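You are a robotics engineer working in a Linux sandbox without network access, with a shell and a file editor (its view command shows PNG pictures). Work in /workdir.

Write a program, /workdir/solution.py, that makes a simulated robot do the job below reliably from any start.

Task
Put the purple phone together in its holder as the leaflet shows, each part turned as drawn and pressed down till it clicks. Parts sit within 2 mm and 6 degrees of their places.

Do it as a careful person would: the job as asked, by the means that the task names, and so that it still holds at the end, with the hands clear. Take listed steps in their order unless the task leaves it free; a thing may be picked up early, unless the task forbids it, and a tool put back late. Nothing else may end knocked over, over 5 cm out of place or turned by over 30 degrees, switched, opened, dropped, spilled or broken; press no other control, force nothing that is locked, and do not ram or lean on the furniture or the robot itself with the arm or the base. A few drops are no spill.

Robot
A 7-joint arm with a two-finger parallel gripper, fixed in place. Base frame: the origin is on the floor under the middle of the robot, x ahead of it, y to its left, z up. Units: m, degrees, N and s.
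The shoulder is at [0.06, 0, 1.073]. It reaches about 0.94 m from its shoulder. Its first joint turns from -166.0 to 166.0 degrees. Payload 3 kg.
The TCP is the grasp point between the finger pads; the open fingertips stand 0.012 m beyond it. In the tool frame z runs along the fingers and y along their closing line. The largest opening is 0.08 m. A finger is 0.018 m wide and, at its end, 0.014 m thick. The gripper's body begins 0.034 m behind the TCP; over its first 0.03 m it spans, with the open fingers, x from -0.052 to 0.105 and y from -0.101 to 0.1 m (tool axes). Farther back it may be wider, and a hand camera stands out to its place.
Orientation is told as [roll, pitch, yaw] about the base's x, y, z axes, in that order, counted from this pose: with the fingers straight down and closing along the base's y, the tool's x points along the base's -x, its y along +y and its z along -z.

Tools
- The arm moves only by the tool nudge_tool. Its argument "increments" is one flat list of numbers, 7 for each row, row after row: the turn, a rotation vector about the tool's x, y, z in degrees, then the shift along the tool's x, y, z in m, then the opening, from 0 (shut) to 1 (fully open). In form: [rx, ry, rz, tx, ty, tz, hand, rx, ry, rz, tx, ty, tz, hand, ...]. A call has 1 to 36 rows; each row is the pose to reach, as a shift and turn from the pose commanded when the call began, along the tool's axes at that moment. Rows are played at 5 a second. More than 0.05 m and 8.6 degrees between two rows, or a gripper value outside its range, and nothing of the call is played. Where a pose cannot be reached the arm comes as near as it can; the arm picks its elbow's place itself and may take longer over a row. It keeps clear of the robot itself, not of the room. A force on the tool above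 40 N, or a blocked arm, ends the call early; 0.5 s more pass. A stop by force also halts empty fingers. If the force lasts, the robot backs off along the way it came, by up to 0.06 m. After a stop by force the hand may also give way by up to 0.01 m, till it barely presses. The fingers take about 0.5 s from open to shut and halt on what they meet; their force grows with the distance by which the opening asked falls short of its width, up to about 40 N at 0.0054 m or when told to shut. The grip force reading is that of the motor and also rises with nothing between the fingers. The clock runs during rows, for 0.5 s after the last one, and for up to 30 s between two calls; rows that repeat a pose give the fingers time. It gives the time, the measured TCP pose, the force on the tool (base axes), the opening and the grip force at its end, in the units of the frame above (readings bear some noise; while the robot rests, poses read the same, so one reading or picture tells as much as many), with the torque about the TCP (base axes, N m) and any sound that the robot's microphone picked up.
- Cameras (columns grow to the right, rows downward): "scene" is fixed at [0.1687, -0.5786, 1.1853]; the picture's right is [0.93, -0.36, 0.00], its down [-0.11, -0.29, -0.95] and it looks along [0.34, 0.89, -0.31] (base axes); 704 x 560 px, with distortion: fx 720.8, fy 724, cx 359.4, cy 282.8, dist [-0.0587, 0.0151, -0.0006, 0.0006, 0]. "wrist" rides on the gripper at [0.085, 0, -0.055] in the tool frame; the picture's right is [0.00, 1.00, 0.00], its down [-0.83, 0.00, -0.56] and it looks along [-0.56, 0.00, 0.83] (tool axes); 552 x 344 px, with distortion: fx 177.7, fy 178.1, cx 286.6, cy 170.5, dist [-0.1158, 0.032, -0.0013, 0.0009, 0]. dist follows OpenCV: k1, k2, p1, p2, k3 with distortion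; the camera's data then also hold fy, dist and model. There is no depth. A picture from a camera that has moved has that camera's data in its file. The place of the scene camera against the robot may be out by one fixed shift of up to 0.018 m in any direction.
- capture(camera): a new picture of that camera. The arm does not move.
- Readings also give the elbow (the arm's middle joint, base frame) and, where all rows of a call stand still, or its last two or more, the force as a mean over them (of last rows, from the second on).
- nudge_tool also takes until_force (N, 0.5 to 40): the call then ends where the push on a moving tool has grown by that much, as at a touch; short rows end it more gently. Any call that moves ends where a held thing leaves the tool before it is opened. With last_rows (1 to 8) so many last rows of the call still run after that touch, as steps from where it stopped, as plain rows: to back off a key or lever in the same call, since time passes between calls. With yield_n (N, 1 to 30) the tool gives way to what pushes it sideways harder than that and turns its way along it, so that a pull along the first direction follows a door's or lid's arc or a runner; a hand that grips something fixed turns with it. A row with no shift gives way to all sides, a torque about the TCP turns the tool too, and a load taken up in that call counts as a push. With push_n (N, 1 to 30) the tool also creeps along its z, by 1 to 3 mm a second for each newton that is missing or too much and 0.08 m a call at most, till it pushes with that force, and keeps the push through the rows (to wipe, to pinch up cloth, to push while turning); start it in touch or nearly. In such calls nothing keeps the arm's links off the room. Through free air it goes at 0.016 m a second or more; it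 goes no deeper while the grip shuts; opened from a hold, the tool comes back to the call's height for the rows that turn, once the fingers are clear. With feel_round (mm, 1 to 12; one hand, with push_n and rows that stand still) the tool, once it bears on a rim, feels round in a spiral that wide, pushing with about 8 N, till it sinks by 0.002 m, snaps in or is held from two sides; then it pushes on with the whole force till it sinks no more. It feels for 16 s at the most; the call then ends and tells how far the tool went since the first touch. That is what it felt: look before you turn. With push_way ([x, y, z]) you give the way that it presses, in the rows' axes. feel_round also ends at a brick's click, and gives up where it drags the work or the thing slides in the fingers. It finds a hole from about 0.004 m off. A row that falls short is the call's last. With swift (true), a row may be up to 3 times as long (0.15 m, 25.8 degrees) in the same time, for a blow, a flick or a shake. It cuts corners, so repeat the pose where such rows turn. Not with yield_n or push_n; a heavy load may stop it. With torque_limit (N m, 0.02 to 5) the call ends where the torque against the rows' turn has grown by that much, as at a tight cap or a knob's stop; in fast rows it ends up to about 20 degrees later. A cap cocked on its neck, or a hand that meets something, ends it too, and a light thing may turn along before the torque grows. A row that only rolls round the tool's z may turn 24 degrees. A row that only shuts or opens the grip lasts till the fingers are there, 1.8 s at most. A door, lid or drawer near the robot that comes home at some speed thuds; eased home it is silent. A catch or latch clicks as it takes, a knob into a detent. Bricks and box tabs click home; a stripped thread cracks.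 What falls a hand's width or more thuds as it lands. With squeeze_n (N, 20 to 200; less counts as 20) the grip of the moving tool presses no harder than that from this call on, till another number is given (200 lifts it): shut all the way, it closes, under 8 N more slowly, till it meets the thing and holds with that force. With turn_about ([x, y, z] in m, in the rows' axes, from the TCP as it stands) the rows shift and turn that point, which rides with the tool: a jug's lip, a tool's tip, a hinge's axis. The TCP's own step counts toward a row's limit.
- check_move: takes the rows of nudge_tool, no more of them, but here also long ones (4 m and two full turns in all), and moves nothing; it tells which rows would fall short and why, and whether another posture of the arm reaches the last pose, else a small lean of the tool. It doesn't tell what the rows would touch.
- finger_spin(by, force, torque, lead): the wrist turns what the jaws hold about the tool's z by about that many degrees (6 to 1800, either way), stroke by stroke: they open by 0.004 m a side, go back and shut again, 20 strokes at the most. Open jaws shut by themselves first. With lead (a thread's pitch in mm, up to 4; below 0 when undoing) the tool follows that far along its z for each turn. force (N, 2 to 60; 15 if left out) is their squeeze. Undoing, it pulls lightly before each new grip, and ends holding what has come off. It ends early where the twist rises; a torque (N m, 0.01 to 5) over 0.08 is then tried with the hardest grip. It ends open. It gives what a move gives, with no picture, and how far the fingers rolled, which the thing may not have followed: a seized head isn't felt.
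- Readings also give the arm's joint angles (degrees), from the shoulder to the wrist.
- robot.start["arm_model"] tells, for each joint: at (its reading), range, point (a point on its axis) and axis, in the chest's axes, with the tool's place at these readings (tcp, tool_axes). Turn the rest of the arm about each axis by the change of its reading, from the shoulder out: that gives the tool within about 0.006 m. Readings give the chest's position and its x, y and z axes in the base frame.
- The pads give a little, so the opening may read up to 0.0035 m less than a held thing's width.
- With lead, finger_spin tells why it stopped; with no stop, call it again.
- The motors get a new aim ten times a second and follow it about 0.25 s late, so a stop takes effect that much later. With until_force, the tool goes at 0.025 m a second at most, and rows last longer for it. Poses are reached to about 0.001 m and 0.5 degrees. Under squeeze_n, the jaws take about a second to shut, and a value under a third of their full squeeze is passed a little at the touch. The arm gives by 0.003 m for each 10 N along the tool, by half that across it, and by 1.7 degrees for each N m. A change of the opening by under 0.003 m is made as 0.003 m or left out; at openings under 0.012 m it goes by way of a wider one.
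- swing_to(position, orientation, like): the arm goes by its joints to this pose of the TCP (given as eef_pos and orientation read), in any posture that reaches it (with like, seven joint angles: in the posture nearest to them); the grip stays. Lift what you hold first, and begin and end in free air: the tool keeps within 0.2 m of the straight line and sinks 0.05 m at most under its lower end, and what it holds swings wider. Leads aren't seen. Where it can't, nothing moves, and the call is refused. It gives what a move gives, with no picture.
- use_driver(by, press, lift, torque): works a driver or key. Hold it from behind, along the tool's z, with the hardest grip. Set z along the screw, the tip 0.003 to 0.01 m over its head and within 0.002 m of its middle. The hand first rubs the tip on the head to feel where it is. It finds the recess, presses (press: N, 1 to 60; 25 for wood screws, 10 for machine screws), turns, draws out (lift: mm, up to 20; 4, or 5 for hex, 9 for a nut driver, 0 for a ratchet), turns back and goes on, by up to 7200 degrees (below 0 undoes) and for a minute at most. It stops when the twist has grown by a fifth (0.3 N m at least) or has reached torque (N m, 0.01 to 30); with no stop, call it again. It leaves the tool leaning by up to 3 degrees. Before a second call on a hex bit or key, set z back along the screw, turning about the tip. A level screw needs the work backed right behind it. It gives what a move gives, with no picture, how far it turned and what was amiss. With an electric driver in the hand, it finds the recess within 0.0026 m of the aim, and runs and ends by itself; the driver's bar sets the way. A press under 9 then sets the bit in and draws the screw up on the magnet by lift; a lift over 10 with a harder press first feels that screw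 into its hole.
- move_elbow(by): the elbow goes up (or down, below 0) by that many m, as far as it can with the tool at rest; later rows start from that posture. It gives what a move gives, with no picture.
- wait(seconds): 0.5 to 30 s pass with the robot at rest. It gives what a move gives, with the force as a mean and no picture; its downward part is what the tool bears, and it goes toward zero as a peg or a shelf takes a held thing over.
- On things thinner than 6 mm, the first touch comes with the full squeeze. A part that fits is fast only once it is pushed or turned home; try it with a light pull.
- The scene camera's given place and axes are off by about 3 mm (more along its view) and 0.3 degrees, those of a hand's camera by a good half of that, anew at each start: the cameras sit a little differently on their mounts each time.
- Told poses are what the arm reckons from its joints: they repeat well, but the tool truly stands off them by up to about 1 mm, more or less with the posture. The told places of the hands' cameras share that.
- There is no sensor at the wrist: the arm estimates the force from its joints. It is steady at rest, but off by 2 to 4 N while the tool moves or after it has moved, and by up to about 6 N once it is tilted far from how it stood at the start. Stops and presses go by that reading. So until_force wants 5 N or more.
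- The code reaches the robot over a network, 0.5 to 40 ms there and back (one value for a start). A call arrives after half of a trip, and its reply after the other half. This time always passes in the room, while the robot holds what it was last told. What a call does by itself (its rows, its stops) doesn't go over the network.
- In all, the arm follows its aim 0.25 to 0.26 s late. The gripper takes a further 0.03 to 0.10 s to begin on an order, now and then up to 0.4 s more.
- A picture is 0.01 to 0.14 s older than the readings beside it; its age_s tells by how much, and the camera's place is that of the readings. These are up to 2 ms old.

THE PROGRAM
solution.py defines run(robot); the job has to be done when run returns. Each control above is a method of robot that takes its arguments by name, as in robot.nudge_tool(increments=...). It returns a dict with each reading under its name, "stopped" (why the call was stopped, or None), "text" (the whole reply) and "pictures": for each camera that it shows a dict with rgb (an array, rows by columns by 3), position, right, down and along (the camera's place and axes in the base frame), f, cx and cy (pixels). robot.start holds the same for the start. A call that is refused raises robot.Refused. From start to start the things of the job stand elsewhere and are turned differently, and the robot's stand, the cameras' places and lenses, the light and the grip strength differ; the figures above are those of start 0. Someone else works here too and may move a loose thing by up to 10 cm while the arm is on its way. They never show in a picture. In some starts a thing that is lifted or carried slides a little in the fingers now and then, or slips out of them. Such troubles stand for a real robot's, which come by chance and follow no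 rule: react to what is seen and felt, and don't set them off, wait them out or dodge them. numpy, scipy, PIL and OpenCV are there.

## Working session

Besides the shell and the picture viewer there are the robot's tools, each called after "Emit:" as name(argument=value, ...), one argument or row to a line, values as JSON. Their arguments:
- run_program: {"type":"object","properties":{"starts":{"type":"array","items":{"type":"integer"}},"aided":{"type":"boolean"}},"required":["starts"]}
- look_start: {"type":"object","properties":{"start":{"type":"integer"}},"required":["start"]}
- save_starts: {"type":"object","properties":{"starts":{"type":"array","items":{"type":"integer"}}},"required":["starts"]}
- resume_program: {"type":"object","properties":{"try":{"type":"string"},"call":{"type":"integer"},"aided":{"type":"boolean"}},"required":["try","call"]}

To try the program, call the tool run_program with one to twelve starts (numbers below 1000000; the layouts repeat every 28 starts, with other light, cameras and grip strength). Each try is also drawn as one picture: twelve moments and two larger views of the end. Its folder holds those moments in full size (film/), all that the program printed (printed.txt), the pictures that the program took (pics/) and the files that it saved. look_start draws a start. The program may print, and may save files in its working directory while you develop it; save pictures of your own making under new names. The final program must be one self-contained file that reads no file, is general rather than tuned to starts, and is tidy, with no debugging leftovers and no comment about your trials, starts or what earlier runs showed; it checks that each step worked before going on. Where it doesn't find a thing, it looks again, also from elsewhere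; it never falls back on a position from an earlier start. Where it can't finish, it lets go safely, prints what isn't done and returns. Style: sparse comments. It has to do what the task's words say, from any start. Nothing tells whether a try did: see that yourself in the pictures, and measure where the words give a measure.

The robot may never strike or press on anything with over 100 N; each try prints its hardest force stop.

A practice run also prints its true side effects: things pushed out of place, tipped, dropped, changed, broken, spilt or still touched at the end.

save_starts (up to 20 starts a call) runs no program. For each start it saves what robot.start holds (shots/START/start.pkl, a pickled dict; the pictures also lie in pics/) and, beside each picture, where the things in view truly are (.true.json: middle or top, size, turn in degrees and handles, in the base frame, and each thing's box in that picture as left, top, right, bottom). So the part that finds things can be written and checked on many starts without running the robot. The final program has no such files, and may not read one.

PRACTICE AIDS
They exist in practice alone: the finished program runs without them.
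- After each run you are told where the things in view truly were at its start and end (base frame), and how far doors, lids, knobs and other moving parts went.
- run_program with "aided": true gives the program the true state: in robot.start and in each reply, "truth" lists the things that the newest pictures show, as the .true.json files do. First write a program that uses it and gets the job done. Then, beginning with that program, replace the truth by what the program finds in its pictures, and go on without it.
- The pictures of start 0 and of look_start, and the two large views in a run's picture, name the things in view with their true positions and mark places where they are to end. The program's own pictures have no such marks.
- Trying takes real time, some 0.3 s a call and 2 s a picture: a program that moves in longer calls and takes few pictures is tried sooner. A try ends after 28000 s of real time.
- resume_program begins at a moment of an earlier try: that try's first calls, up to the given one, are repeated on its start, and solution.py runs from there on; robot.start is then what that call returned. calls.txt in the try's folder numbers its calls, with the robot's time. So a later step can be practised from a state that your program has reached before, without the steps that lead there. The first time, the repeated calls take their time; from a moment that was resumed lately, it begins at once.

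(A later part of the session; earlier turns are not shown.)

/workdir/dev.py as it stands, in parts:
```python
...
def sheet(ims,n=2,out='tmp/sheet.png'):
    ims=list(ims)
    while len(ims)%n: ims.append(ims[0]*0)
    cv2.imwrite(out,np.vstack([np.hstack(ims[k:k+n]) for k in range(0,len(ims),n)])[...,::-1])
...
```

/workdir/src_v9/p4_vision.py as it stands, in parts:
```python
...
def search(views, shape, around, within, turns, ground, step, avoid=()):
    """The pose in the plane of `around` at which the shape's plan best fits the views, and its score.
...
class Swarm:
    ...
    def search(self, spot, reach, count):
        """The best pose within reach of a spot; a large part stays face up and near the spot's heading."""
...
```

Emit:
run_program(
  starts=[14,15,16,17,18,19,20,21,22,23,24,25],
  aided=false,
)

```text
start 14: the program ran to its end; ended at 1106 s after 887 calls; force stops 0; side effects: none; picture: runs/071_start14/film.png
truly, at the start (base frame, m): phone chassis middle [0.029, 0.625, 0.755], turned -50.0 degrees; logic board middle [0.101, 0.686, 0.753], turned -50.0 degrees; port board middle [0.392, 0.482, 0.753], turned -49.0 degrees; selfie camera middle [0.428, 0.442, 0.753], turned -49.0 degrees; ear speaker middle [0.464, 0.401, 0.753], turned -49.0 degrees; headphone module middle [0.499, 0.361, 0.753], turned -49.0 degrees; speaker block middle [0.355, 0.449, 0.754], turned -49.0 degrees; coin motor middle [0.391, 0.409, 0.753], turned -49.0 degrees; wide camera middle [0.426, 0.368, 0.753], turned -49.0 degrees; zoom camera middle [0.462, 0.328, 0.753], turned -49.0 degrees; square shield middle [0.316, 0.415, 0.752], turned -49.0 degrees; long shield middle [0.352, 0.374, 0.752], turned -49.0 degrees; micro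 sim middle [0.387, 0.334, 0.751], turned -49.0 degrees; memory card middle [0.423, 0.293, 0.751], turned -49.0 degrees; link board middle [0.277, 0.38, 0.752], turned -49.0 degrees; pouch battery middle [0.457, 0.503, 0.753], turned -49.0 degrees
truly, at the end (base frame, m): phone chassis middle [0.258, 0.555, 0.758], turned -45.0 degrees; back shell middle [0.258, 0.555, 0.761], turned -45.0 degrees; camera bezel middle [0.22, 0.578, 0.764], turned -46.0 degrees; large parts rest middle [0.099, 0.684, 0.748], turned -50.0 degrees; phone leaflet middle [0.427, 0.773, 0.873], turned -47.0 degrees; small parts rest middle [0.411, 0.391, 0.748], turned -49.0 degrees; port cover middle [0.025, 0.873, 0.754], turned 45.0 degrees; power bank top middle [-0.055, 0.833, 0.756], turned -45.0 degrees; plus plate middle [-0.115, 0.773, 0.752], turned -45.0 degrees

start 15: the program ran to its end; ended at 1777 s after 1036 calls; force stops 0; side effects: none; picture: runs/071_start15/film.png
truly, at the start (base frame, m): phone chassis middle [0.477, 0.607, 0.755], turned -82.0 degrees; logic board middle [0.57, 0.621, 0.753], turned -82.0 degrees; port board middle [0.61, 0.218, 0.753], turned -92.0 degrees; selfie camera middle [0.608, 0.164, 0.753], turned -92.0 degrees; ear speaker middle [0.607, 0.11, 0.753], turned -92.0 degrees; headphone module middle [0.605, 0.056, 0.753], turned -92.0 degrees; speaker block middle [0.56, 0.219, 0.754], turned -92.0 degrees; coin motor middle [0.559, 0.165, 0.753], turned -92.0 degrees; wide camera middle [0.557, 0.111, 0.753], turned -92.0 degrees; zoom camera middle [0.555, 0.057, 0.753], turned -92.0 degrees; square shield middle [0.508, 0.221, 0.752], turned -92.0 degrees; long shield middle [0.507, 0.167, 0.752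], turned -92.0 degrees; micro sim middle [0.505, 0.113, 0.751], turned -92.0 degrees; memory card middle [0.503, 0.059, 0.751], turned -92.0 degrees; link board middle [0.456, 0.223, 0.752], turned -92.0 degrees; pouch battery middle [0.671, 0.188, 0.753], turned -92.0 degrees
truly, at the end (base frame, m): phone chassis middle [0.625, 0.409, 0.758], turned -90.0 degrees; logic board middle [0.625, 0.413, 0.758], turned -90.0 degrees; port board middle [0.611, 0.352, 0.758], turned -89.0 degrees; ear speaker middle [0.625, 0.471, 0.758], turned -90.0 degrees; headphone module middle [0.641, 0.471, 0.758], turned -90.0 degrees; speaker block middle [0.634, 0.351, 0.759], turned -90.0 degrees; square shield middle [0.642, 0.453, 0.759], turned -90.0 degrees; long shield middle [0.526, 0.245, 0.756], turned -97.0 degrees; micro sim middle [0.53, 0.198, 0.746], turned -97.0 degrees; link board middle [0.478, 0.297, 0.754], turned -79.0 degrees; pouch battery middle [0.688, 0.261, 0.758], turned -91.0 degrees; charging coil middle [0.687, 0.156, 0.753], turned -90.0 degrees; antenna cover middle [0.474, 0.244, 0.751], turned 88.0 degrees; back shell middle [0.665, 0.635, 0.754], turned -82.0 degrees; camera bezel middle [0.459, 0.177, 0.753], turned 79.0 degrees; small parts rest middle [0.578, 0.211, 0.751], turned -92.0 degrees
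Stopped: stopped in row 6: the force on the tool changed by as much as was asked; the commanded pose now lies on the row's line, as far along as the tool got. Not fitted: micro sim, long shield, link board, pouch battery, antenna cover, charging coil, back shell, camera bezel.

start 16: the program ran to its end; ended at 1836 s after 1275 calls; force stops 0; side effects: none; picture: runs/071_start16/film.png
truly, at the start (base frame, m): phone chassis middle [0.53, 0.514, 0.755], turned -88.0 degrees; logic board middle [0.624, 0.518, 0.753], turned -88.0 degrees; port board middle [0.601, 0.141, 0.753], turned -84.0 degrees; selfie camera middle [0.607, 0.088, 0.753], turned -84.0 degrees; ear speaker middle [0.613, 0.034, 0.753], turned -84.0 degrees; headphone module middle [0.618, -0.02, 0.753], turned -84.0 degrees; speaker block middle [0.551, 0.136, 0.754], turned -84.0 degrees; coin motor middle [0.557, 0.082, 0.753], turned -84.0 degrees; wide camera middle [0.563, 0.029, 0.753], turned -84.0 degrees; zoom camera middle [0.569, -0.025, 0.753], turned -84.0 degrees; square shield middle [0.499, 0.13, 0.752], turned -84.0 degrees; long shield middle [0.505, 0.077, 0.752], turned -84.0 degrees; micro sim middle [0.511, 0.023, 0.751], turned -84.0 degrees; memory card middle [0.517, -0.031, 0.751], turned -84.0 degrees; link board middle [0.448, 0.125, 0.752], turned -84.0 degrees; pouch battery middle [0.665, 0.121, 0.753], turned -84.0 degrees
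truly, at the end (base frame, m): phone chassis middle [0.625, 0.309, 0.758], turned -90.0 degrees; back shell middle [0.625, 0.309, 0.761], turned -90.0 degrees; camera bezel middle [0.614, 0.353, 0.764], turned -91.0 degrees; large parts rest middle [0.622, 0.518, 0.748], turned -88.0 degrees; small parts rest middle [0.563, 0.059, 0.748], turned -85.0 degrees; phone leaflet middle [0.912, 0.124, 0.873], turned -99.0 degrees; port cover middle [0.685, 0.7, 0.754], turned 0.0 degrees; power bank top middle [0.6, 0.728, 0.756], turned -90.0 degrees; plus plate middle [0.515, 0.728, 0.752], turned -90.0 degrees

start 17: the program ran to its end; ended at 1232 s after 971 calls; force stops 1, the hardest at 40 N; side effects: none; picture: runs/071_start17/film.png
truly, at the start (base frame, m): phone chassis middle [0.5, 0.553, 0.755], turned -91.0 degrees; logic board middle [0.594, 0.552, 0.753], turned -91.0 degrees; port board middle [0.649, 0.151, 0.753], turned -93.0 degrees; selfie camera middle [0.646, 0.097, 0.753], turned -93.0 degrees; ear speaker middle [0.643, 0.043, 0.753], turned -93.0 degrees; headphone module middle [0.64, -0.011, 0.753], turned -93.0 degrees; speaker block middle [0.6, 0.153, 0.754], turned -93.0 degrees; coin motor middle [0.597, 0.1, 0.753], turned -93.0 degrees; wide camera middle [0.593, 0.046, 0.753], turned -93.0 degrees; zoom camera middle [0.59, -0.008, 0.753], turned -93.0 degrees; square shield middle [0.548, 0.156, 0.752], turned -93.0 degrees; long shield middle [0.545, 0.102, 0.752], turned -93.0 degrees; micro sim middle [0.542, 0.049, 0.751], turned -93.0 degrees; memory card middle [0.539, -0.005, 0.751], turned -93.0 degrees; link board middle [0.496, 0.159, 0.752], turned -93.0 degrees; pouch battery middle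 [0.71, 0.12, 0.753], turned -93.0 degrees
truly, at the end (base frame, m): phone chassis middle [0.625, 0.31, 0.758], turned -90.0 degrees; back shell middle [0.625, 0.31, 0.761], turned -91.0 degrees; camera bezel middle [0.615, 0.353, 0.764], turned -90.0 degrees; large parts rest middle [0.592, 0.552, 0.748], turned -91.0 degrees; phone leaflet middle [0.9, 0.211, 0.873], turned -92.0 degrees; small parts rest middle [0.599, 0.072, 0.748], turned -93.0 degrees; port cover middle [0.685, 0.7, 0.754], turned 0.0 degrees; power bank top middle [0.6, 0.728, 0.756], turned -90.0 degrees; plus plate middle [0.515, 0.728, 0.752], turned -90.0 degrees

start 18: the program ran to its end; ended at 1118 s after 899 calls; force stops 0; side effects: none; picture: runs/071_start18/film.png
truly, at the start (base frame, m): phone chassis middle [0.481, 0.52, 0.755], turned -87.0 degrees; logic board middle [0.575, 0.524, 0.753], turned -87.0 degrees; port board middle [0.663, 0.145, 0.753], turned -100.0 degrees; selfie camera middle [0.653, 0.092, 0.753], turned -100.0 degrees; ear speaker middle [0.644, 0.039, 0.753], turned -100.0 degrees; headphone module middle [0.634, -0.014, 0.753], turned -100.0 degrees; speaker block middle [0.614, 0.154, 0.754], turned -100.0 degrees; coin motor middle [0.604, 0.101, 0.753], turned -100.0 degrees; wide camera middle [0.594, 0.048, 0.753], turned -100.0 degrees; zoom camera middle [0.585, -0.005, 0.753], turned -100.0 degrees; square shield middle [0.563, 0.164, 0.752], turned -100.0 degrees; long shield middle [0.553, 0.111, 0.752], turned -100.0 degrees; micro sim middle [0.543, 0.058, 0.751], turned -100.0 degrees; memory card middle [0.534, 0.004, 0.751], turned -100.0 degrees; link board middle [0.512, 0.173, 0.752], turned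 -100.0 degrees; pouch battery middle [0.719, 0.108, 0.753], turned -100.0 degrees
truly, at the end (base frame, m): phone chassis middle [0.625, 0.31, 0.758], turned -90.0 degrees; back shell middle [0.625, 0.31, 0.761], turned -90.0 degrees; camera bezel middle [0.614, 0.353, 0.764], turned -90.0 degrees; large parts rest middle [0.573, 0.524, 0.748], turned -87.0 degrees; phone leaflet middle [0.895, 0.393, 0.873], turned -93.0 degrees; small parts rest middle [0.603, 0.074, 0.748], turned -100.0 degrees; port cover middle [0.685, 0.7, 0.754], turned 0.0 degrees; power bank top middle [0.6, 0.728, 0.756], turned -90.0 degrees; plus plate middle [0.515, 0.728, 0.752], turned -90.0 degrees

start 19: the program ran to its end; ended at 1103 s after 903 calls; force stops 1, the hardest at 40 N; side effects: none; picture: runs/071_start19/film.png
truly, at the start (base frame, m): phone chassis middle [0.503, 0.533, 0.755], turned -99.0 degrees; logic board middle [0.596, 0.518, 0.753], turned -99.0 degrees; port board middle [0.669, 0.171, 0.753], turned -93.0 degrees; selfie camera middle [0.667, 0.117, 0.753], turned -93.0 degrees; ear speaker middle [0.664, 0.063, 0.753], turned -93.0 degrees; headphone module middle [0.661, 0.009, 0.753], turned -93.0 degrees; speaker block middle [0.619, 0.173, 0.754], turned -93.0 degrees; coin motor middle [0.617, 0.119, 0.753], turned -93.0 degrees; wide camera middle [0.614, 0.065, 0.753], turned -93.0 degrees; zoom camera middle [0.611, 0.011, 0.753], turned -93.0 degrees; square shield middle [0.567, 0.176, 0.752], turned -93.0 degrees; long shield middle [0.565, 0.122, 0.752], turned -93.0 degrees; micro sim middle [0.562, 0.068, 0.751], turned -93.0 degrees; memory card middle [0.56, 0.014, 0.751], turned -93.0 degrees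; link board middle [0.516, 0.178, 0.752], turned -93.0 degrees; pouch battery middle [0.73, 0.141, 0.753], turned -93.0 degrees
truly, at the end (base frame, m): phone chassis middle [0.625, 0.31, 0.758], turned -90.0 degrees; back shell middle [0.625, 0.31, 0.761], turned -91.0 degrees; camera bezel middle [0.614, 0.353, 0.764], turned -90.0 degrees; large parts rest middle [0.594, 0.518, 0.748], turned -99.0 degrees; phone leaflet middle [0.907, 0.254, 0.873], turned -83.0 degrees; small parts rest middle [0.62, 0.092, 0.748], turned -93.0 degrees; port cover middle [0.685, 0.7, 0.754], turned 0.0 degrees; power bank top middle [0.6, 0.728, 0.756], turned -90.0 degrees; plus plate middle [0.515, 0.728, 0.752], turned -90.0 degrees

start 20: the program ran to its end; ended at 1455 s after 980 calls; force stops 1, the hardest at 40 N; side effects: none; picture: runs/071_start20/film.png
truly, at the start (base frame, m): phone chassis middle [0.465, 0.604, 0.755], turned -79.0 degrees; logic board middle [0.557, 0.621, 0.753], turned -79.0 degrees; port board middle [0.562, 0.226, 0.753], turned -93.0 degrees; selfie camera middle [0.559, 0.172, 0.753], turned -93.0 degrees; ear speaker middle [0.557, 0.118, 0.753], turned -93.0 degrees; headphone module middle [0.554, 0.064, 0.753], turned -93.0 degrees; speaker block middle [0.512, 0.229, 0.754], turned -93.0 degrees; coin motor middle [0.51, 0.175, 0.753], turned -93.0 degrees; wide camera middle [0.507, 0.121, 0.753], turned -93.0 degrees; zoom camera middle [0.504, 0.067, 0.753], turned -93.0 degrees; square shield middle [0.46, 0.231, 0.752], turned -93.0 degrees; long shield middle [0.458, 0.177, 0.752], turned -93.0 degrees; micro sim middle [0.455, 0.123, 0.751], turned -93.0 degrees; memory card middle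 [0.452, 0.069, 0.751], turned -93.0 degrees; link board middle [0.408, 0.234, 0.752], turned -93.0 degrees; pouch battery middle [0.623, 0.196, 0.753], turned -93.0 degrees
truly, at the end (base frame, m): phone chassis middle [0.575, 0.409, 0.758], turned -90.0 degrees; logic board middle [0.575, 0.413, 0.758], turned -90.0 degrees; port board middle [0.561, 0.352, 0.758], turned -90.0 degrees; speaker block middle [0.584, 0.351, 0.758], turned -91.0 degrees; coin motor middle [0.599, 0.352, 0.758], turned -94.0 degrees; wide camera middle [0.557, 0.453, 0.76], turned -90.0 degrees; zoom camera middle [0.573, 0.452, 0.76], turned -90.0 degrees; square shield middle [0.593, 0.452, 0.759], turned -90.0 degrees; long shield middle [0.554, 0.425, 0.759], turned -90.0 degrees; micro sim middle [0.554, 0.398, 0.76], turned -90.0 degrees; memory card middle [0.554, 0.38, 0.76], turned -90.0 degrees; link board middle [0.554, 0.361, 0.759], turned -90.0 degrees; pouch battery middle [0.584, 0.4, 0.758], turned -90.0 degrees; charging coil middle [0.584, 0.4, 0.761], turned -89.0 degrees; antenna cover middle [0.575, 0.47, 0.759], turned 90.0 degrees; back shell middle [0.652, 0.639, 0.754], turned -79.0 degrees
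Stopped: there is no room for the fingers beside the back shell. Not fitted: back shell, camera bezel.

start 21: the program ran to its end; ended at 1070 s after 873 calls; force stops 1, the hardest at 40 N; side effects: none; picture: runs/071_start21/film.png
truly, at the start (base frame, m): phone chassis middle [0.01, 0.682, 0.755], turned -43.0 degrees; logic board middle [0.074, 0.75, 0.753], turned -43.0 degrees; port board middle [0.369, 0.534, 0.753], turned -51.0 degrees; selfie camera middle [0.403, 0.492, 0.753], turned -51.0 degrees; ear speaker middle [0.437, 0.45, 0.753], turned -51.0 degrees; headphone module middle [0.47, 0.408, 0.753], turned -51.0 degrees; speaker block middle [0.33, 0.502, 0.754], turned -51.0 degrees; coin motor middle [0.364, 0.46, 0.753], turned -51.0 degrees; wide camera middle [0.398, 0.418, 0.753], turned -51.0 degrees; zoom camera middle [0.432, 0.376, 0.753], turned -51.0 degrees; square shield middle [0.289, 0.47, 0.752], turned -51.0 degrees; long shield middle [0.323, 0.428, 0.752], turned -51.0 degrees; micro sim middle [0.357, 0.386, 0.751], turned -51.0 degrees; memory card middle [0.391, 0.344, 0.751], turned -51.0 degrees; link board middle [0.249, 0.437, 0.752], turned -51.0 degrees; pouch battery middle [0.434, 0.552, 0.753], turned -51.0 degrees
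truly, at the end (base frame, m): phone chassis middle [0.258, 0.626, 0.758], turned -45.0 degrees; back shell middle [0.258, 0.626, 0.761], turned -45.0 degrees; camera bezel middle [0.22, 0.648, 0.764], turned -45.0 degrees; large parts rest middle [0.073, 0.749, 0.748], turned -43.0 degrees; phone leaflet middle [0.417, 0.859, 0.873], turned -33.0 degrees; small parts rest middle [0.384, 0.442, 0.748], turned -51.0 degrees; port cover middle [0.025, 0.944, 0.754], turned 45.0 degrees; power bank top middle [-0.055, 0.904, 0.756], turned -45.0 degrees; plus plate middle [-0.115, 0.844, 0.752], turned -45.0 degrees

start 22: the program ran to its end; ended at 1164 s after 945 calls; force stops 1, the hardest at 40 N; side effects: none; picture: runs/071_start22/film.png
truly, at the start (base frame, m): phone chassis middle [-0.002, 0.693, 0.755], turned -38.0 degrees; logic board middle [0.056, 0.767, 0.753], turned -38.0 degrees; port board middle [0.35, 0.548, 0.753], turned -51.0 degrees; selfie camera middle [0.384, 0.506, 0.753], turned -51.0 degrees; ear speaker middle [0.418, 0.464, 0.753], turned -51.0 degrees; headphone module middle [0.452, 0.422, 0.753], turned -51.0 degrees; speaker block middle [0.311, 0.516, 0.754], turned -51.0 degrees; coin motor middle [0.345, 0.474, 0.753], turned -51.0 degrees; wide camera middle [0.379, 0.433, 0.753], turned -51.0 degrees; zoom camera middle [0.413, 0.391, 0.753], turned -51.0 degrees; square shield middle [0.27, 0.483, 0.752], turned -51.0 degrees; long shield middle [0.305, 0.441, 0.752], turned -51.0 degrees; micro sim middle [0.339, 0.4, 0.751], turned -51.0 degrees; memory card middle [0.373, 0.358, 0.751], turned -51.0 degrees; link board middle [0.23, 0.45, 0.752], turned -51.0 degrees; pouch battery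 middle [0.415, 0.566, 0.753], turned -51.0 degrees
truly, at the end (base frame, m): phone chassis middle [0.223, 0.661, 0.758], turned -45.0 degrees; back shell middle [0.223, 0.661, 0.761], turned -45.0 degrees; camera bezel middle [0.185, 0.684, 0.764], turned -44.0 degrees; large parts rest middle [0.054, 0.765, 0.748], turned -38.0 degrees; phone leaflet middle [0.481, 0.822, 0.873], turned -52.0 degrees; small parts rest middle [0.365, 0.456, 0.748], turned -51.0 degrees; port cover middle [-0.011, 0.979, 0.754], turned 45.0 degrees; power bank top middle [-0.091, 0.939, 0.756], turned -45.0 degrees; plus plate middle [-0.151, 0.879, 0.752], turned -45.0 degrees

start 23: the program ran to its end; ended at 1143 s after 922 calls; force stops 0; side effects: none; picture: runs/071_start23/film.png
truly, at the start (base frame, m): phone chassis middle [0.056, 0.631, 0.755], turned -37.0 degrees; logic board middle [0.112, 0.706, 0.753], turned -37.0 degrees; port board middle [0.416, 0.462, 0.753], turned -41.0 degrees; selfie camera middle [0.457, 0.427, 0.753], turned -41.0 degrees; ear speaker middle [0.497, 0.392, 0.753], turned -41.0 degrees; headphone module middle [0.538, 0.356, 0.753], turned -41.0 degrees; speaker block middle [0.383, 0.424, 0.754], turned -41.0 degrees; coin motor middle [0.424, 0.389, 0.753], turned -41.0 degrees; wide camera middle [0.465, 0.354, 0.753], turned -41.0 degrees; zoom camera middle [0.506, 0.318, 0.753], turned -41.0 degrees; square shield middle [0.349, 0.385, 0.752], turned -41.0 degrees; long shield middle [0.39, 0.35, 0.752], turned -41.0 degrees; micro sim middle [0.431, 0.314, 0.751], turned -41.0 degrees; memory card middle [0.472, 0.279, 0.751], turned -41.0 degrees; link board middle [0.315, 0.345, 0.752],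 turned -41.0 degrees; pouch battery middle [0.477, 0.491, 0.753], turned -41.0 degrees
truly, at the end (base frame, m): phone chassis middle [0.293, 0.59, 0.758], turned -45.0 degrees; back shell middle [0.293, 0.59, 0.761], turned -45.0 degrees; camera bezel middle [0.255, 0.613, 0.764], turned -45.0 degrees; large parts rest middle [0.111, 0.705, 0.748], turned -37.0 degrees; phone leaflet middle [0.528, 0.725, 0.873], turned -36.0 degrees; small parts rest middle [0.447, 0.374, 0.748], turned -41.0 degrees; port cover middle [0.06, 0.909, 0.754], turned 45.0 degrees; power bank top middle [-0.02, 0.868, 0.756], turned -45.0 degrees; plus plate middle [-0.08, 0.808, 0.752], turned -45.0 degrees

start 24: the program ran to its end; ended at 1683 s after 1202 calls; force stops 2, the hardest at 40 N; side effects: none; picture: runs/071_start24/film.png
truly, at the start (base frame, m): phone chassis middle [0.52, 0.595, 0.755], turned -93.0 degrees; logic board middle [0.614, 0.589, 0.753], turned -93.0 degrees; port board middle [0.682, 0.22, 0.753], turned -83.0 degrees; selfie camera middle [0.688, 0.166, 0.753], turned -83.0 degrees; ear speaker middle [0.694, 0.113, 0.753], turned -83.0 degrees; headphone module middle [0.701, 0.059, 0.753], turned -83.0 degrees; speaker block middle [0.632, 0.214, 0.754], turned -83.0 degrees; coin motor middle [0.638, 0.161, 0.753], turned -83.0 degrees; wide camera middle [0.645, 0.107, 0.753], turned -83.0 degrees; zoom camera middle [0.651, 0.053, 0.753], turned -83.0 degrees; square shield middle [0.581, 0.208, 0.752], turned -83.0 degrees; long shield middle [0.587, 0.154, 0.752], turned -83.0 degrees; micro sim middle [0.593, 0.101, 0.751], turned -83.0 degrees; memory card middle [0.599, 0.047, 0.751], turned -83.0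 degrees; link board middle [0.529, 0.202, 0.752], turned -83.0 degrees; pouch battery middle [0.747, 0.2, 0.753], turned -83.0 degrees
truly, at the end (base frame, m): phone chassis middle [0.675, 0.36, 0.758], turned -90.0 degrees; back shell middle [0.675, 0.36, 0.761], turned -90.0 degrees; camera bezel middle [0.664, 0.403, 0.764], turned -90.0 degrees; large parts rest middle [0.612, 0.589, 0.748], turned -93.0 degrees; phone leaflet middle [0.957, 0.441, 0.873], turned -79.0 degrees; small parts rest middle [0.645, 0.134, 0.748], turned -83.0 degrees; port cover middle [0.735, 0.75, 0.754], turned 0.0 degrees; power bank top middle [0.65, 0.778, 0.756], turned -90.0 degrees; plus plate middle [0.565, 0.778, 0.752], turned -90.0 degrees

start 25: the program ran to its end; ended at 1064 s after 870 calls; force stops 0; side effects: none; picture: runs/071_start25/film.png
truly, at the start (base frame, m): phone chassis middle [0.491, 0.473, 0.755], turned -95.0 degrees; logic board middle [0.584, 0.465, 0.753], turned -95.0 degrees; port board middle [0.66, 0.074, 0.753], turned -91.0 degrees; selfie camera middle [0.659, 0.02, 0.753], turned -91.0 degrees; ear speaker middle [0.658, -0.034, 0.753], turned -91.0 degrees; headphone module middle [0.656, -0.088, 0.753], turned -91.0 degrees; speaker block middle [0.61, 0.075, 0.754], turned -91.0 degrees; coin motor middle [0.609, 0.021, 0.753], turned -91.0 degrees; wide camera middle [0.608, -0.033, 0.753], turned -91.0 degrees; zoom camera middle [0.606, -0.087, 0.753], turned -91.0 degrees; square shield middle [0.558, 0.076, 0.752], turned -91.0 degrees; long shield middle [0.557, 0.022, 0.752], turned -91.0 degrees; micro sim middle [0.556, -0.032, 0.751], turned -91.0 degrees; memory card middle [0.554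, -0.086, 0.751], turned -91.0 degrees; link board middle [0.506, 0.077, 0.752], turned -91.0 degrees; pouch battery middle [0.721, 0.046, 0.753], turned -91.0 degrees
truly, at the end (base frame, m): phone chassis middle [0.625, 0.26, 0.758], turned -90.0 degrees; back shell middle [0.625, 0.26, 0.761], turned -90.0 degrees; camera bezel middle [0.614, 0.303, 0.764], turned -92.0 degrees; large parts rest middle [0.582, 0.465, 0.748], turned -95.0 degrees; phone leaflet middle [0.919, 0.345, 0.873], turned -91.0 degrees; small parts rest middle [0.612, -0.006, 0.748], turned -91.0 degrees; port cover middle [0.685, 0.65, 0.754], turned 0.0 degrees; power bank top middle [0.6, 0.678, 0.756], turned -90.0 degrees; plus plate middle [0.515, 0.678, 0.752], turned -90.0 degrees
```

View /workdir/runs/071_start15/film.png

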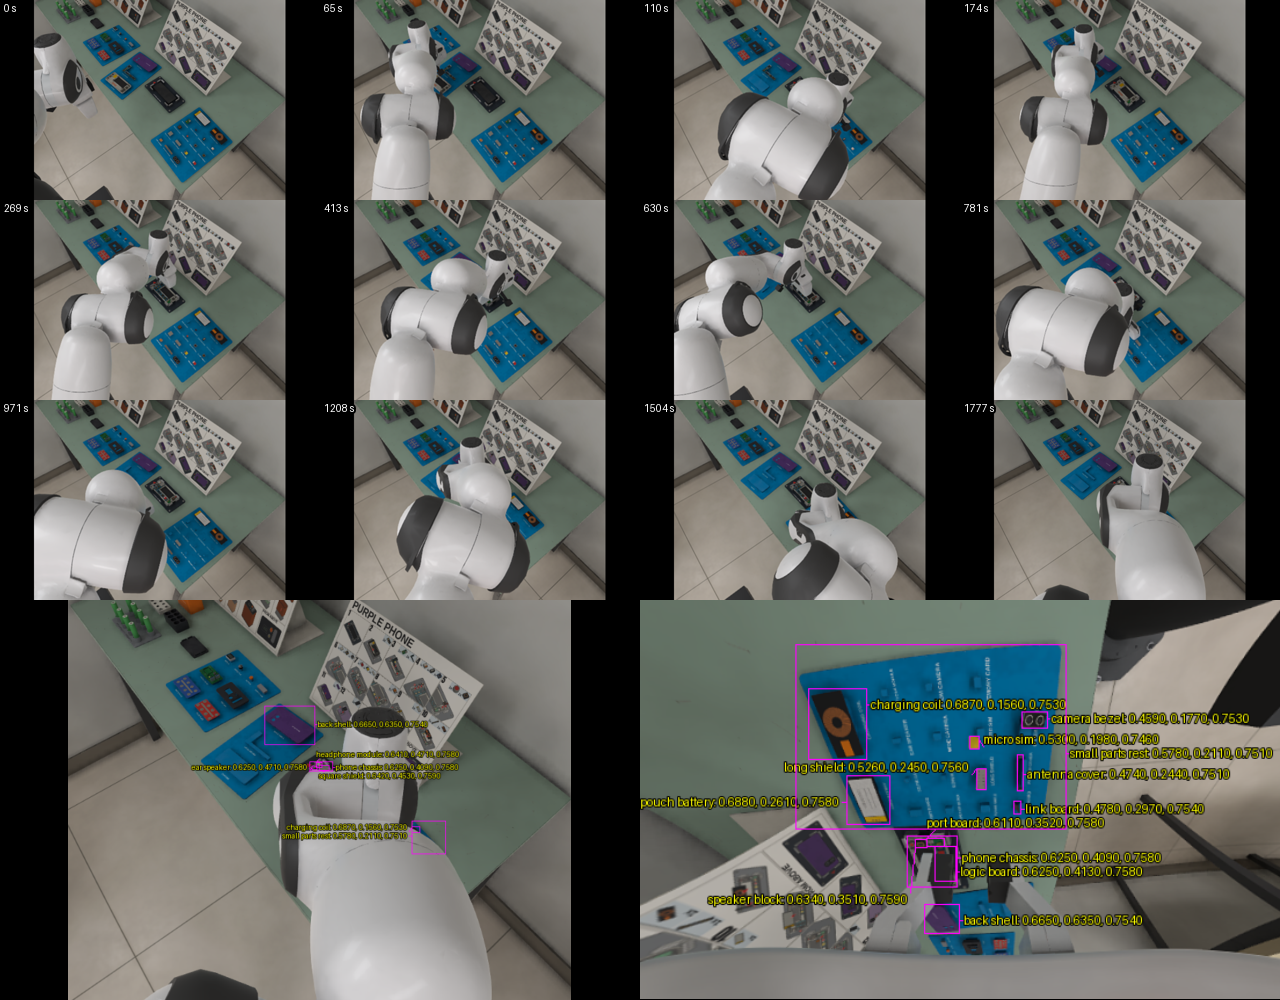

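```bash
cd /workdir && ls runs/071_start15 runs/071_start15/pics | head -30; ls runs/071_start15/pics | wc -l; sed -n 1,5p runs/071_start15/calls.txt | cut -c1-300; grep -nE 'stop|snap|click|thud' runs/071_start15/calls.txt | cut -c1-220 | head -60; cat dev.py
```

```text
runs/071_start15:
calls.txt
film
film.png
pics
printed.txt
solution.py

runs/071_start15/pics:
000_scene.json
000_scene.png
000_wrist.json
000_wrist.png
002_wrist.json
002_wrist.png
018_wrist.json
018_wrist.png
020_wrist.json
020_wrist.png
023_wrist.json
023_wrist.png
025_wrist.json
025_wrist.png
027_wrist.json
027_wrist.png
030_wrist.json
030_wrist.png
032_wrist.json
032_wrist.png
035_wrist.json
412
1 3.3 s nudge_tool
2 3.3 s capture
3 6.1 s nudge_tool
4 7.5 s nudge_tool
5 8.4 s nudge_tool
import pickle,json,time,glob,sys
for f in sorted(glob.glob('/workdir/src/p[0-9]*.py')): exec(compile(open(f).read(),f,'exec'))
np.set_printoptions(precision=2,suppress=True,linewidth=170)
def xyz(T): return np.r_[T[:3,3],yaw_of(T)]
def load(run,want=lambda d:True):
    out=[]
    with open(glob.glob(f'/workdir/runs/{run}*')[0]+'/pics.pkl','rb') as f:
        while True:
            try: d=pickle.load(f)
            except EOFError: return out
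            if not want(d): continue
            v=View(d['pic'],d['mount']); v.hide_hand(d['tool'],d['width']); v.__dict__.update({k:d[k] for k in d if k!='pic'}); out.append(v)
def outline(im,v,shape,pose,z,off=(0,0),col=(255,0,255)):
    for x,y,a,b,r,foot,top,_ in shape:
        t=np.radians(np.arange(0,360,15)+7.5); pts=np.c_[x+np.sign(np.cos(t))*(a/2-r)+r*np.cos(t),y+np.sign(np.sin(t))*(b/2-r)+r*np.sin(t),t*0+top]
        pts=np.concatenate([np.linspace(p,q,4) for p,q in zip(pts,np.roll(pts,-1,0))])
        uv=(v.pixels(apply(inv(v.pose)@pose,pts))-off+.5)*z-.5; cv2.polylines(im,[np.int32(uv*16)],True,col,1,cv2.LINE_AA,4)
def tile(v,crop=(0,0,552,344),z=1.5,over=(),label=None):
    im=cv2.resize(v.rgb[crop[1]:crop[3],crop[0]:crop[2]],None,fx=z,fy=z,interpolation=cv2.INTER_CUBIC); im=(255*np.clip(im/255,0,1)**(1/1.5)).astype(np.uint8).copy()
    for shape,pose in over: outline(im,v,shape,pose,z,crop[:2])
    cv2.putText(im,label or v.tag,(4,14),0,0.5,(255,255,0),1); return im
def sheet(ims,n=2,out='tmp/sheet.png'):
    ims=list(ims)
    while len(ims)%n: ims.append(ims[0]*0)
    cv2.imwrite(out,np.vstack([np.hstack(ims[k:k+n]) for k in range(0,len(ims),n)])[...,::-1])
PART={p.name:p for p in STEPS}

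def tr(v,name):
    t=[t for t in v.truth or [] if t['name'].endswith(name)]
    return frame(*np.array(t[0]['centre'])*1000,t[0]['yaw']) if t else None
def first(n,kind):
    seen={}
    def want(d):
        if kind not in d['tag']: return False
        seen[d['tag']]=seen.get(d['tag'],0)+1; return seen[d['tag']]<=n
    return want
def log(*a): print(*[round(float(x),2) if isinstance(x,(float,np.floating)) else x for x in a])
def truth(*a): return ''
def job(v,name):
    J=Job.__new__(Job); J.phone,J.mats,J.homes,J.left=v.phone,v.mats,{},STEPS[[p.name for p in STEPS].index(name):]
    J.edge=None
    class A: dice=np.random.default_rng(0)
    J.arm=A; return J
def cases():
    for k,o in enumerate(pickle.load(open('/workdir/tmp/set.pkl','rb'))): o['k']=k; yield o
def views_of(o):
    out=[]
    for d in o['views']:
        v=View(d['pic'],d['mount']); v.hide_hand(d['tool'],d['width']); v.__dict__.update({k:d[k] for k in d if k!='pic'}); out.append(v)
    return out
def crop(v,p,h,px=170,label='',over=()):
    u=np.int32(v.pixels(apply(inv(v.pose),p))); u=np.clip(u,h,[552-h,344-h])
    return cv2.resize(tile(v,(u[0]-h,u[1]-h,u[0]+h,u[1]+h),z=px/2/h,label=label,over=over),(px,px))
```

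```bash
cd /workdir && cat > pics_sheet.py <<'E'
import sys,glob,cv2,numpy as np,re
run,lo,hi=sys.argv[1],int(sys.argv[2]),int(sys.argv[3]); n=int(sys.argv[4]) if len(sys.argv)>4 else 4; step=int(sys.argv[5]) if len(sys.argv)>5 else 1
t={int(l.split()[0]):l.split()[1] for l in open(f'runs/{run}/calls.txt') if l[0].isdigit()}
fs=sorted((int(re.search(r'(\d+)_wrist',f)[1]),f) for f in glob.glob(f'runs/{run}/pics/*_wrist.png'))
fs=[(k,f) for k,f in fs if lo<=k<=hi][::step]; ims=[]; w=1600//n
for k,f in fs:
    im=cv2.imread(f); im=(255*(im/255)**(1/1.4)).astype(np.uint8); im=cv2.resize(im,(w,w*344//552),interpolation=cv2.INTER_AREA); cv2.putText(im,f'{k} {t.get(k)}',(3,14),0,.5,(0,255,255),1); ims.append(im)
while len(ims)%n: ims.append(ims[0]*0)
cv2.imwrite('tmp/sheet.png',np.vstack([np.hstack(ims[k:k+n]) for k in range(0,len(ims),n)])); print(len(fs))
E
grep capture runs/071_start15/calls.txt | awk '{printf "%s:%s ",$1,$2}'; cat runs/071_start15/pics/002_wrist.json | head -c 600
```

```text
2:3.3 15:19.2 17:21.1 19:22.4 21:24.4 23:26.3 25:27.6 27:29.5 29:52.1 31:55.7 33:59.9 35:62.0 37:65.4 39:66.6 66:97.3 68:98.8 70:102.0 72:103.7 74:105.9 76:109.0 78:110.2 116:152.9 118:159.7 120:160.8 122:165.2 166:217.0 168:219.2 170:221.3 172:222.6 212:270.1 214:272.3 216:274.4 218:275.6 245:308.1 247:310.3 249:312.5 251:314.2 279:347.3 281:349.4 283:352.6 285:353.9 304:378.7 306:380.8 308:383.9 310:385.1 348:430.9 350:433.0 352:436.2 354:437.4 418:517.8 420:520.0 422:523.1 424:524.2 455:562.9 457:565.0 459:566.9 461:568.1 522:647.1 524:649.3 526:652.4 528:653.6 567:703.6 569:705.8 571:708.9 573:710.1 588:728.9 590:732.2 592:736.1 594:738.2 596:742.4 598:744.3 600:747.5 602:757.3 619:795.1 621:800.7 623:802.6 625:805.7 627:815.4 644:853.0 646:858.5 648:860.5 650:863.6 652:873.2 668:909.2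 670:914.7 672:916.6 674:919.7 676:929.6 694:965.6 696:971.1 698:973.0 700:976.1 702:985.9 732:1028.5 734:1029.7 748:1046.8 750:1052.2 752:1057.4 754:1061.5 756:1063.6 758:1069.1 760:1071.0 762:1074.1 770:1098.1 772:1103.2 774:1108.0 776:1112.0 778:1114.1 780:1119.0 782:1121.0 784:1124.1 790:1145.7 792:1150.7 794:1155.6 796:1159.5 798:1161.6 800:1166.6 802:1168.5 804:1171.7 810:1194.2 812:1199.2 814:1204.1 816:1208.0 818:1210.2 820:1215.2 822:1217.1 824:1220.2 830:1242.5 832:1247.3 834:1252.0 836:1255.8 838:1258.0 840:1263.0 842:1264.9 844:1268.0 858:1302.1 860:1306.9 862:1311.5 864:1315.2 866:1317.3 868:1322.2 870:1324.1 872:1327.3 878:1352.1 880:1357.2 882:1362.2 884:1366.2 886:1368.3 888:1373.6 890:1375.6 892:1378.7 898:1409.3 900:1414.3 902:1419.2 904:1423.2 906:1425.3 908:1430.6 910:1432.5 912:1435.7 918:1465.3 920:1470.5 922:1475.6 924:1479.6 926:1481.7 928:1487.0 930:1488.9 932:1492.0 942:1518.8 944:1524.4 946:1530.3 948:1532.2 950:1535.3 956:1562.3 958:1567.6 960:1572.4 962:1576.4 964:1578.5 966:1583.6 968:1585.5 970:1588.7 976:1618.0 978:1623.3 980:1628.2 982:1632.2 984:1634.4 986:1639.6 988:1641.5 990:1644.6 996:1663.8 998:1669.0 1000:1674.1 1002:1678.1 1004:1680.2 1006:1685.5 1008:1687.4 1010:1690.5 1016:1719.5 1018:1725.0 1020:1730.0 1022:1734.2 1024:1736.3 1026:1741.5 1028:1743.5 1030:1746.6 {"position": [0.4559, 0.3918, 1.0808], "right": [0.0861, 0.9963, 0.0009], "down": [0.8232, -0.0716, 0.5633], "along": [0.5612, -0.0477, -0.8263], "f": 177.7, "cx": 286.6, "cy": 170.5, "fy": 178.1, "dist": [-0.1158, 0.032, -0.0013, 0.0009, 0], "model": "radial", "age_s": 0.049}
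```

```bash
cd /workdir && python3 pics_sheet.py 071_start15 560 760 5
```

```text
36
```

View /workdir/tmp/sheet.png

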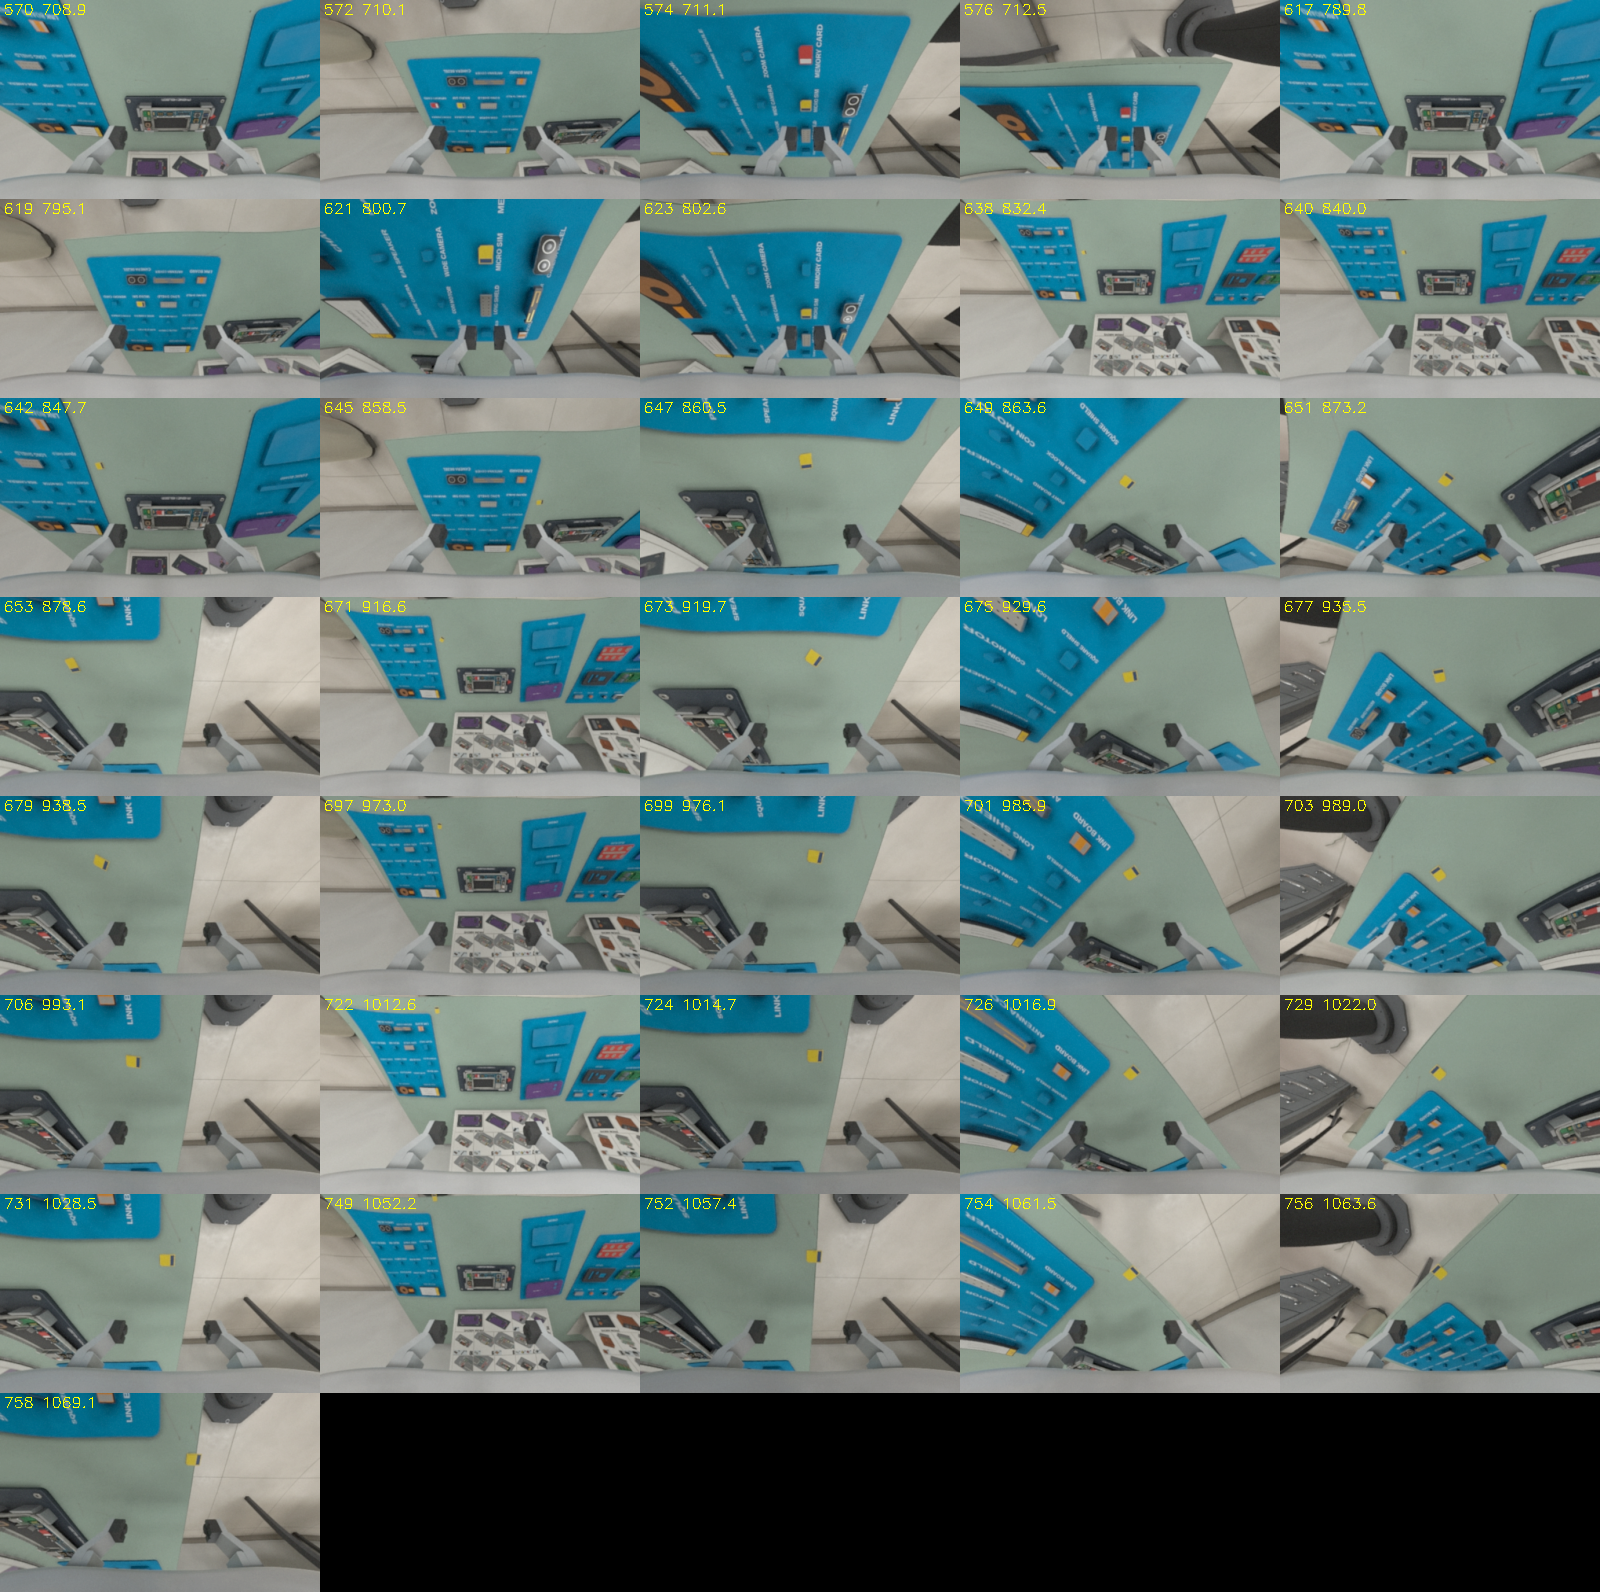

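```bash
cd /workdir && python3 pics_sheet.py 071_start15 758 900 5
```

```text
41
```

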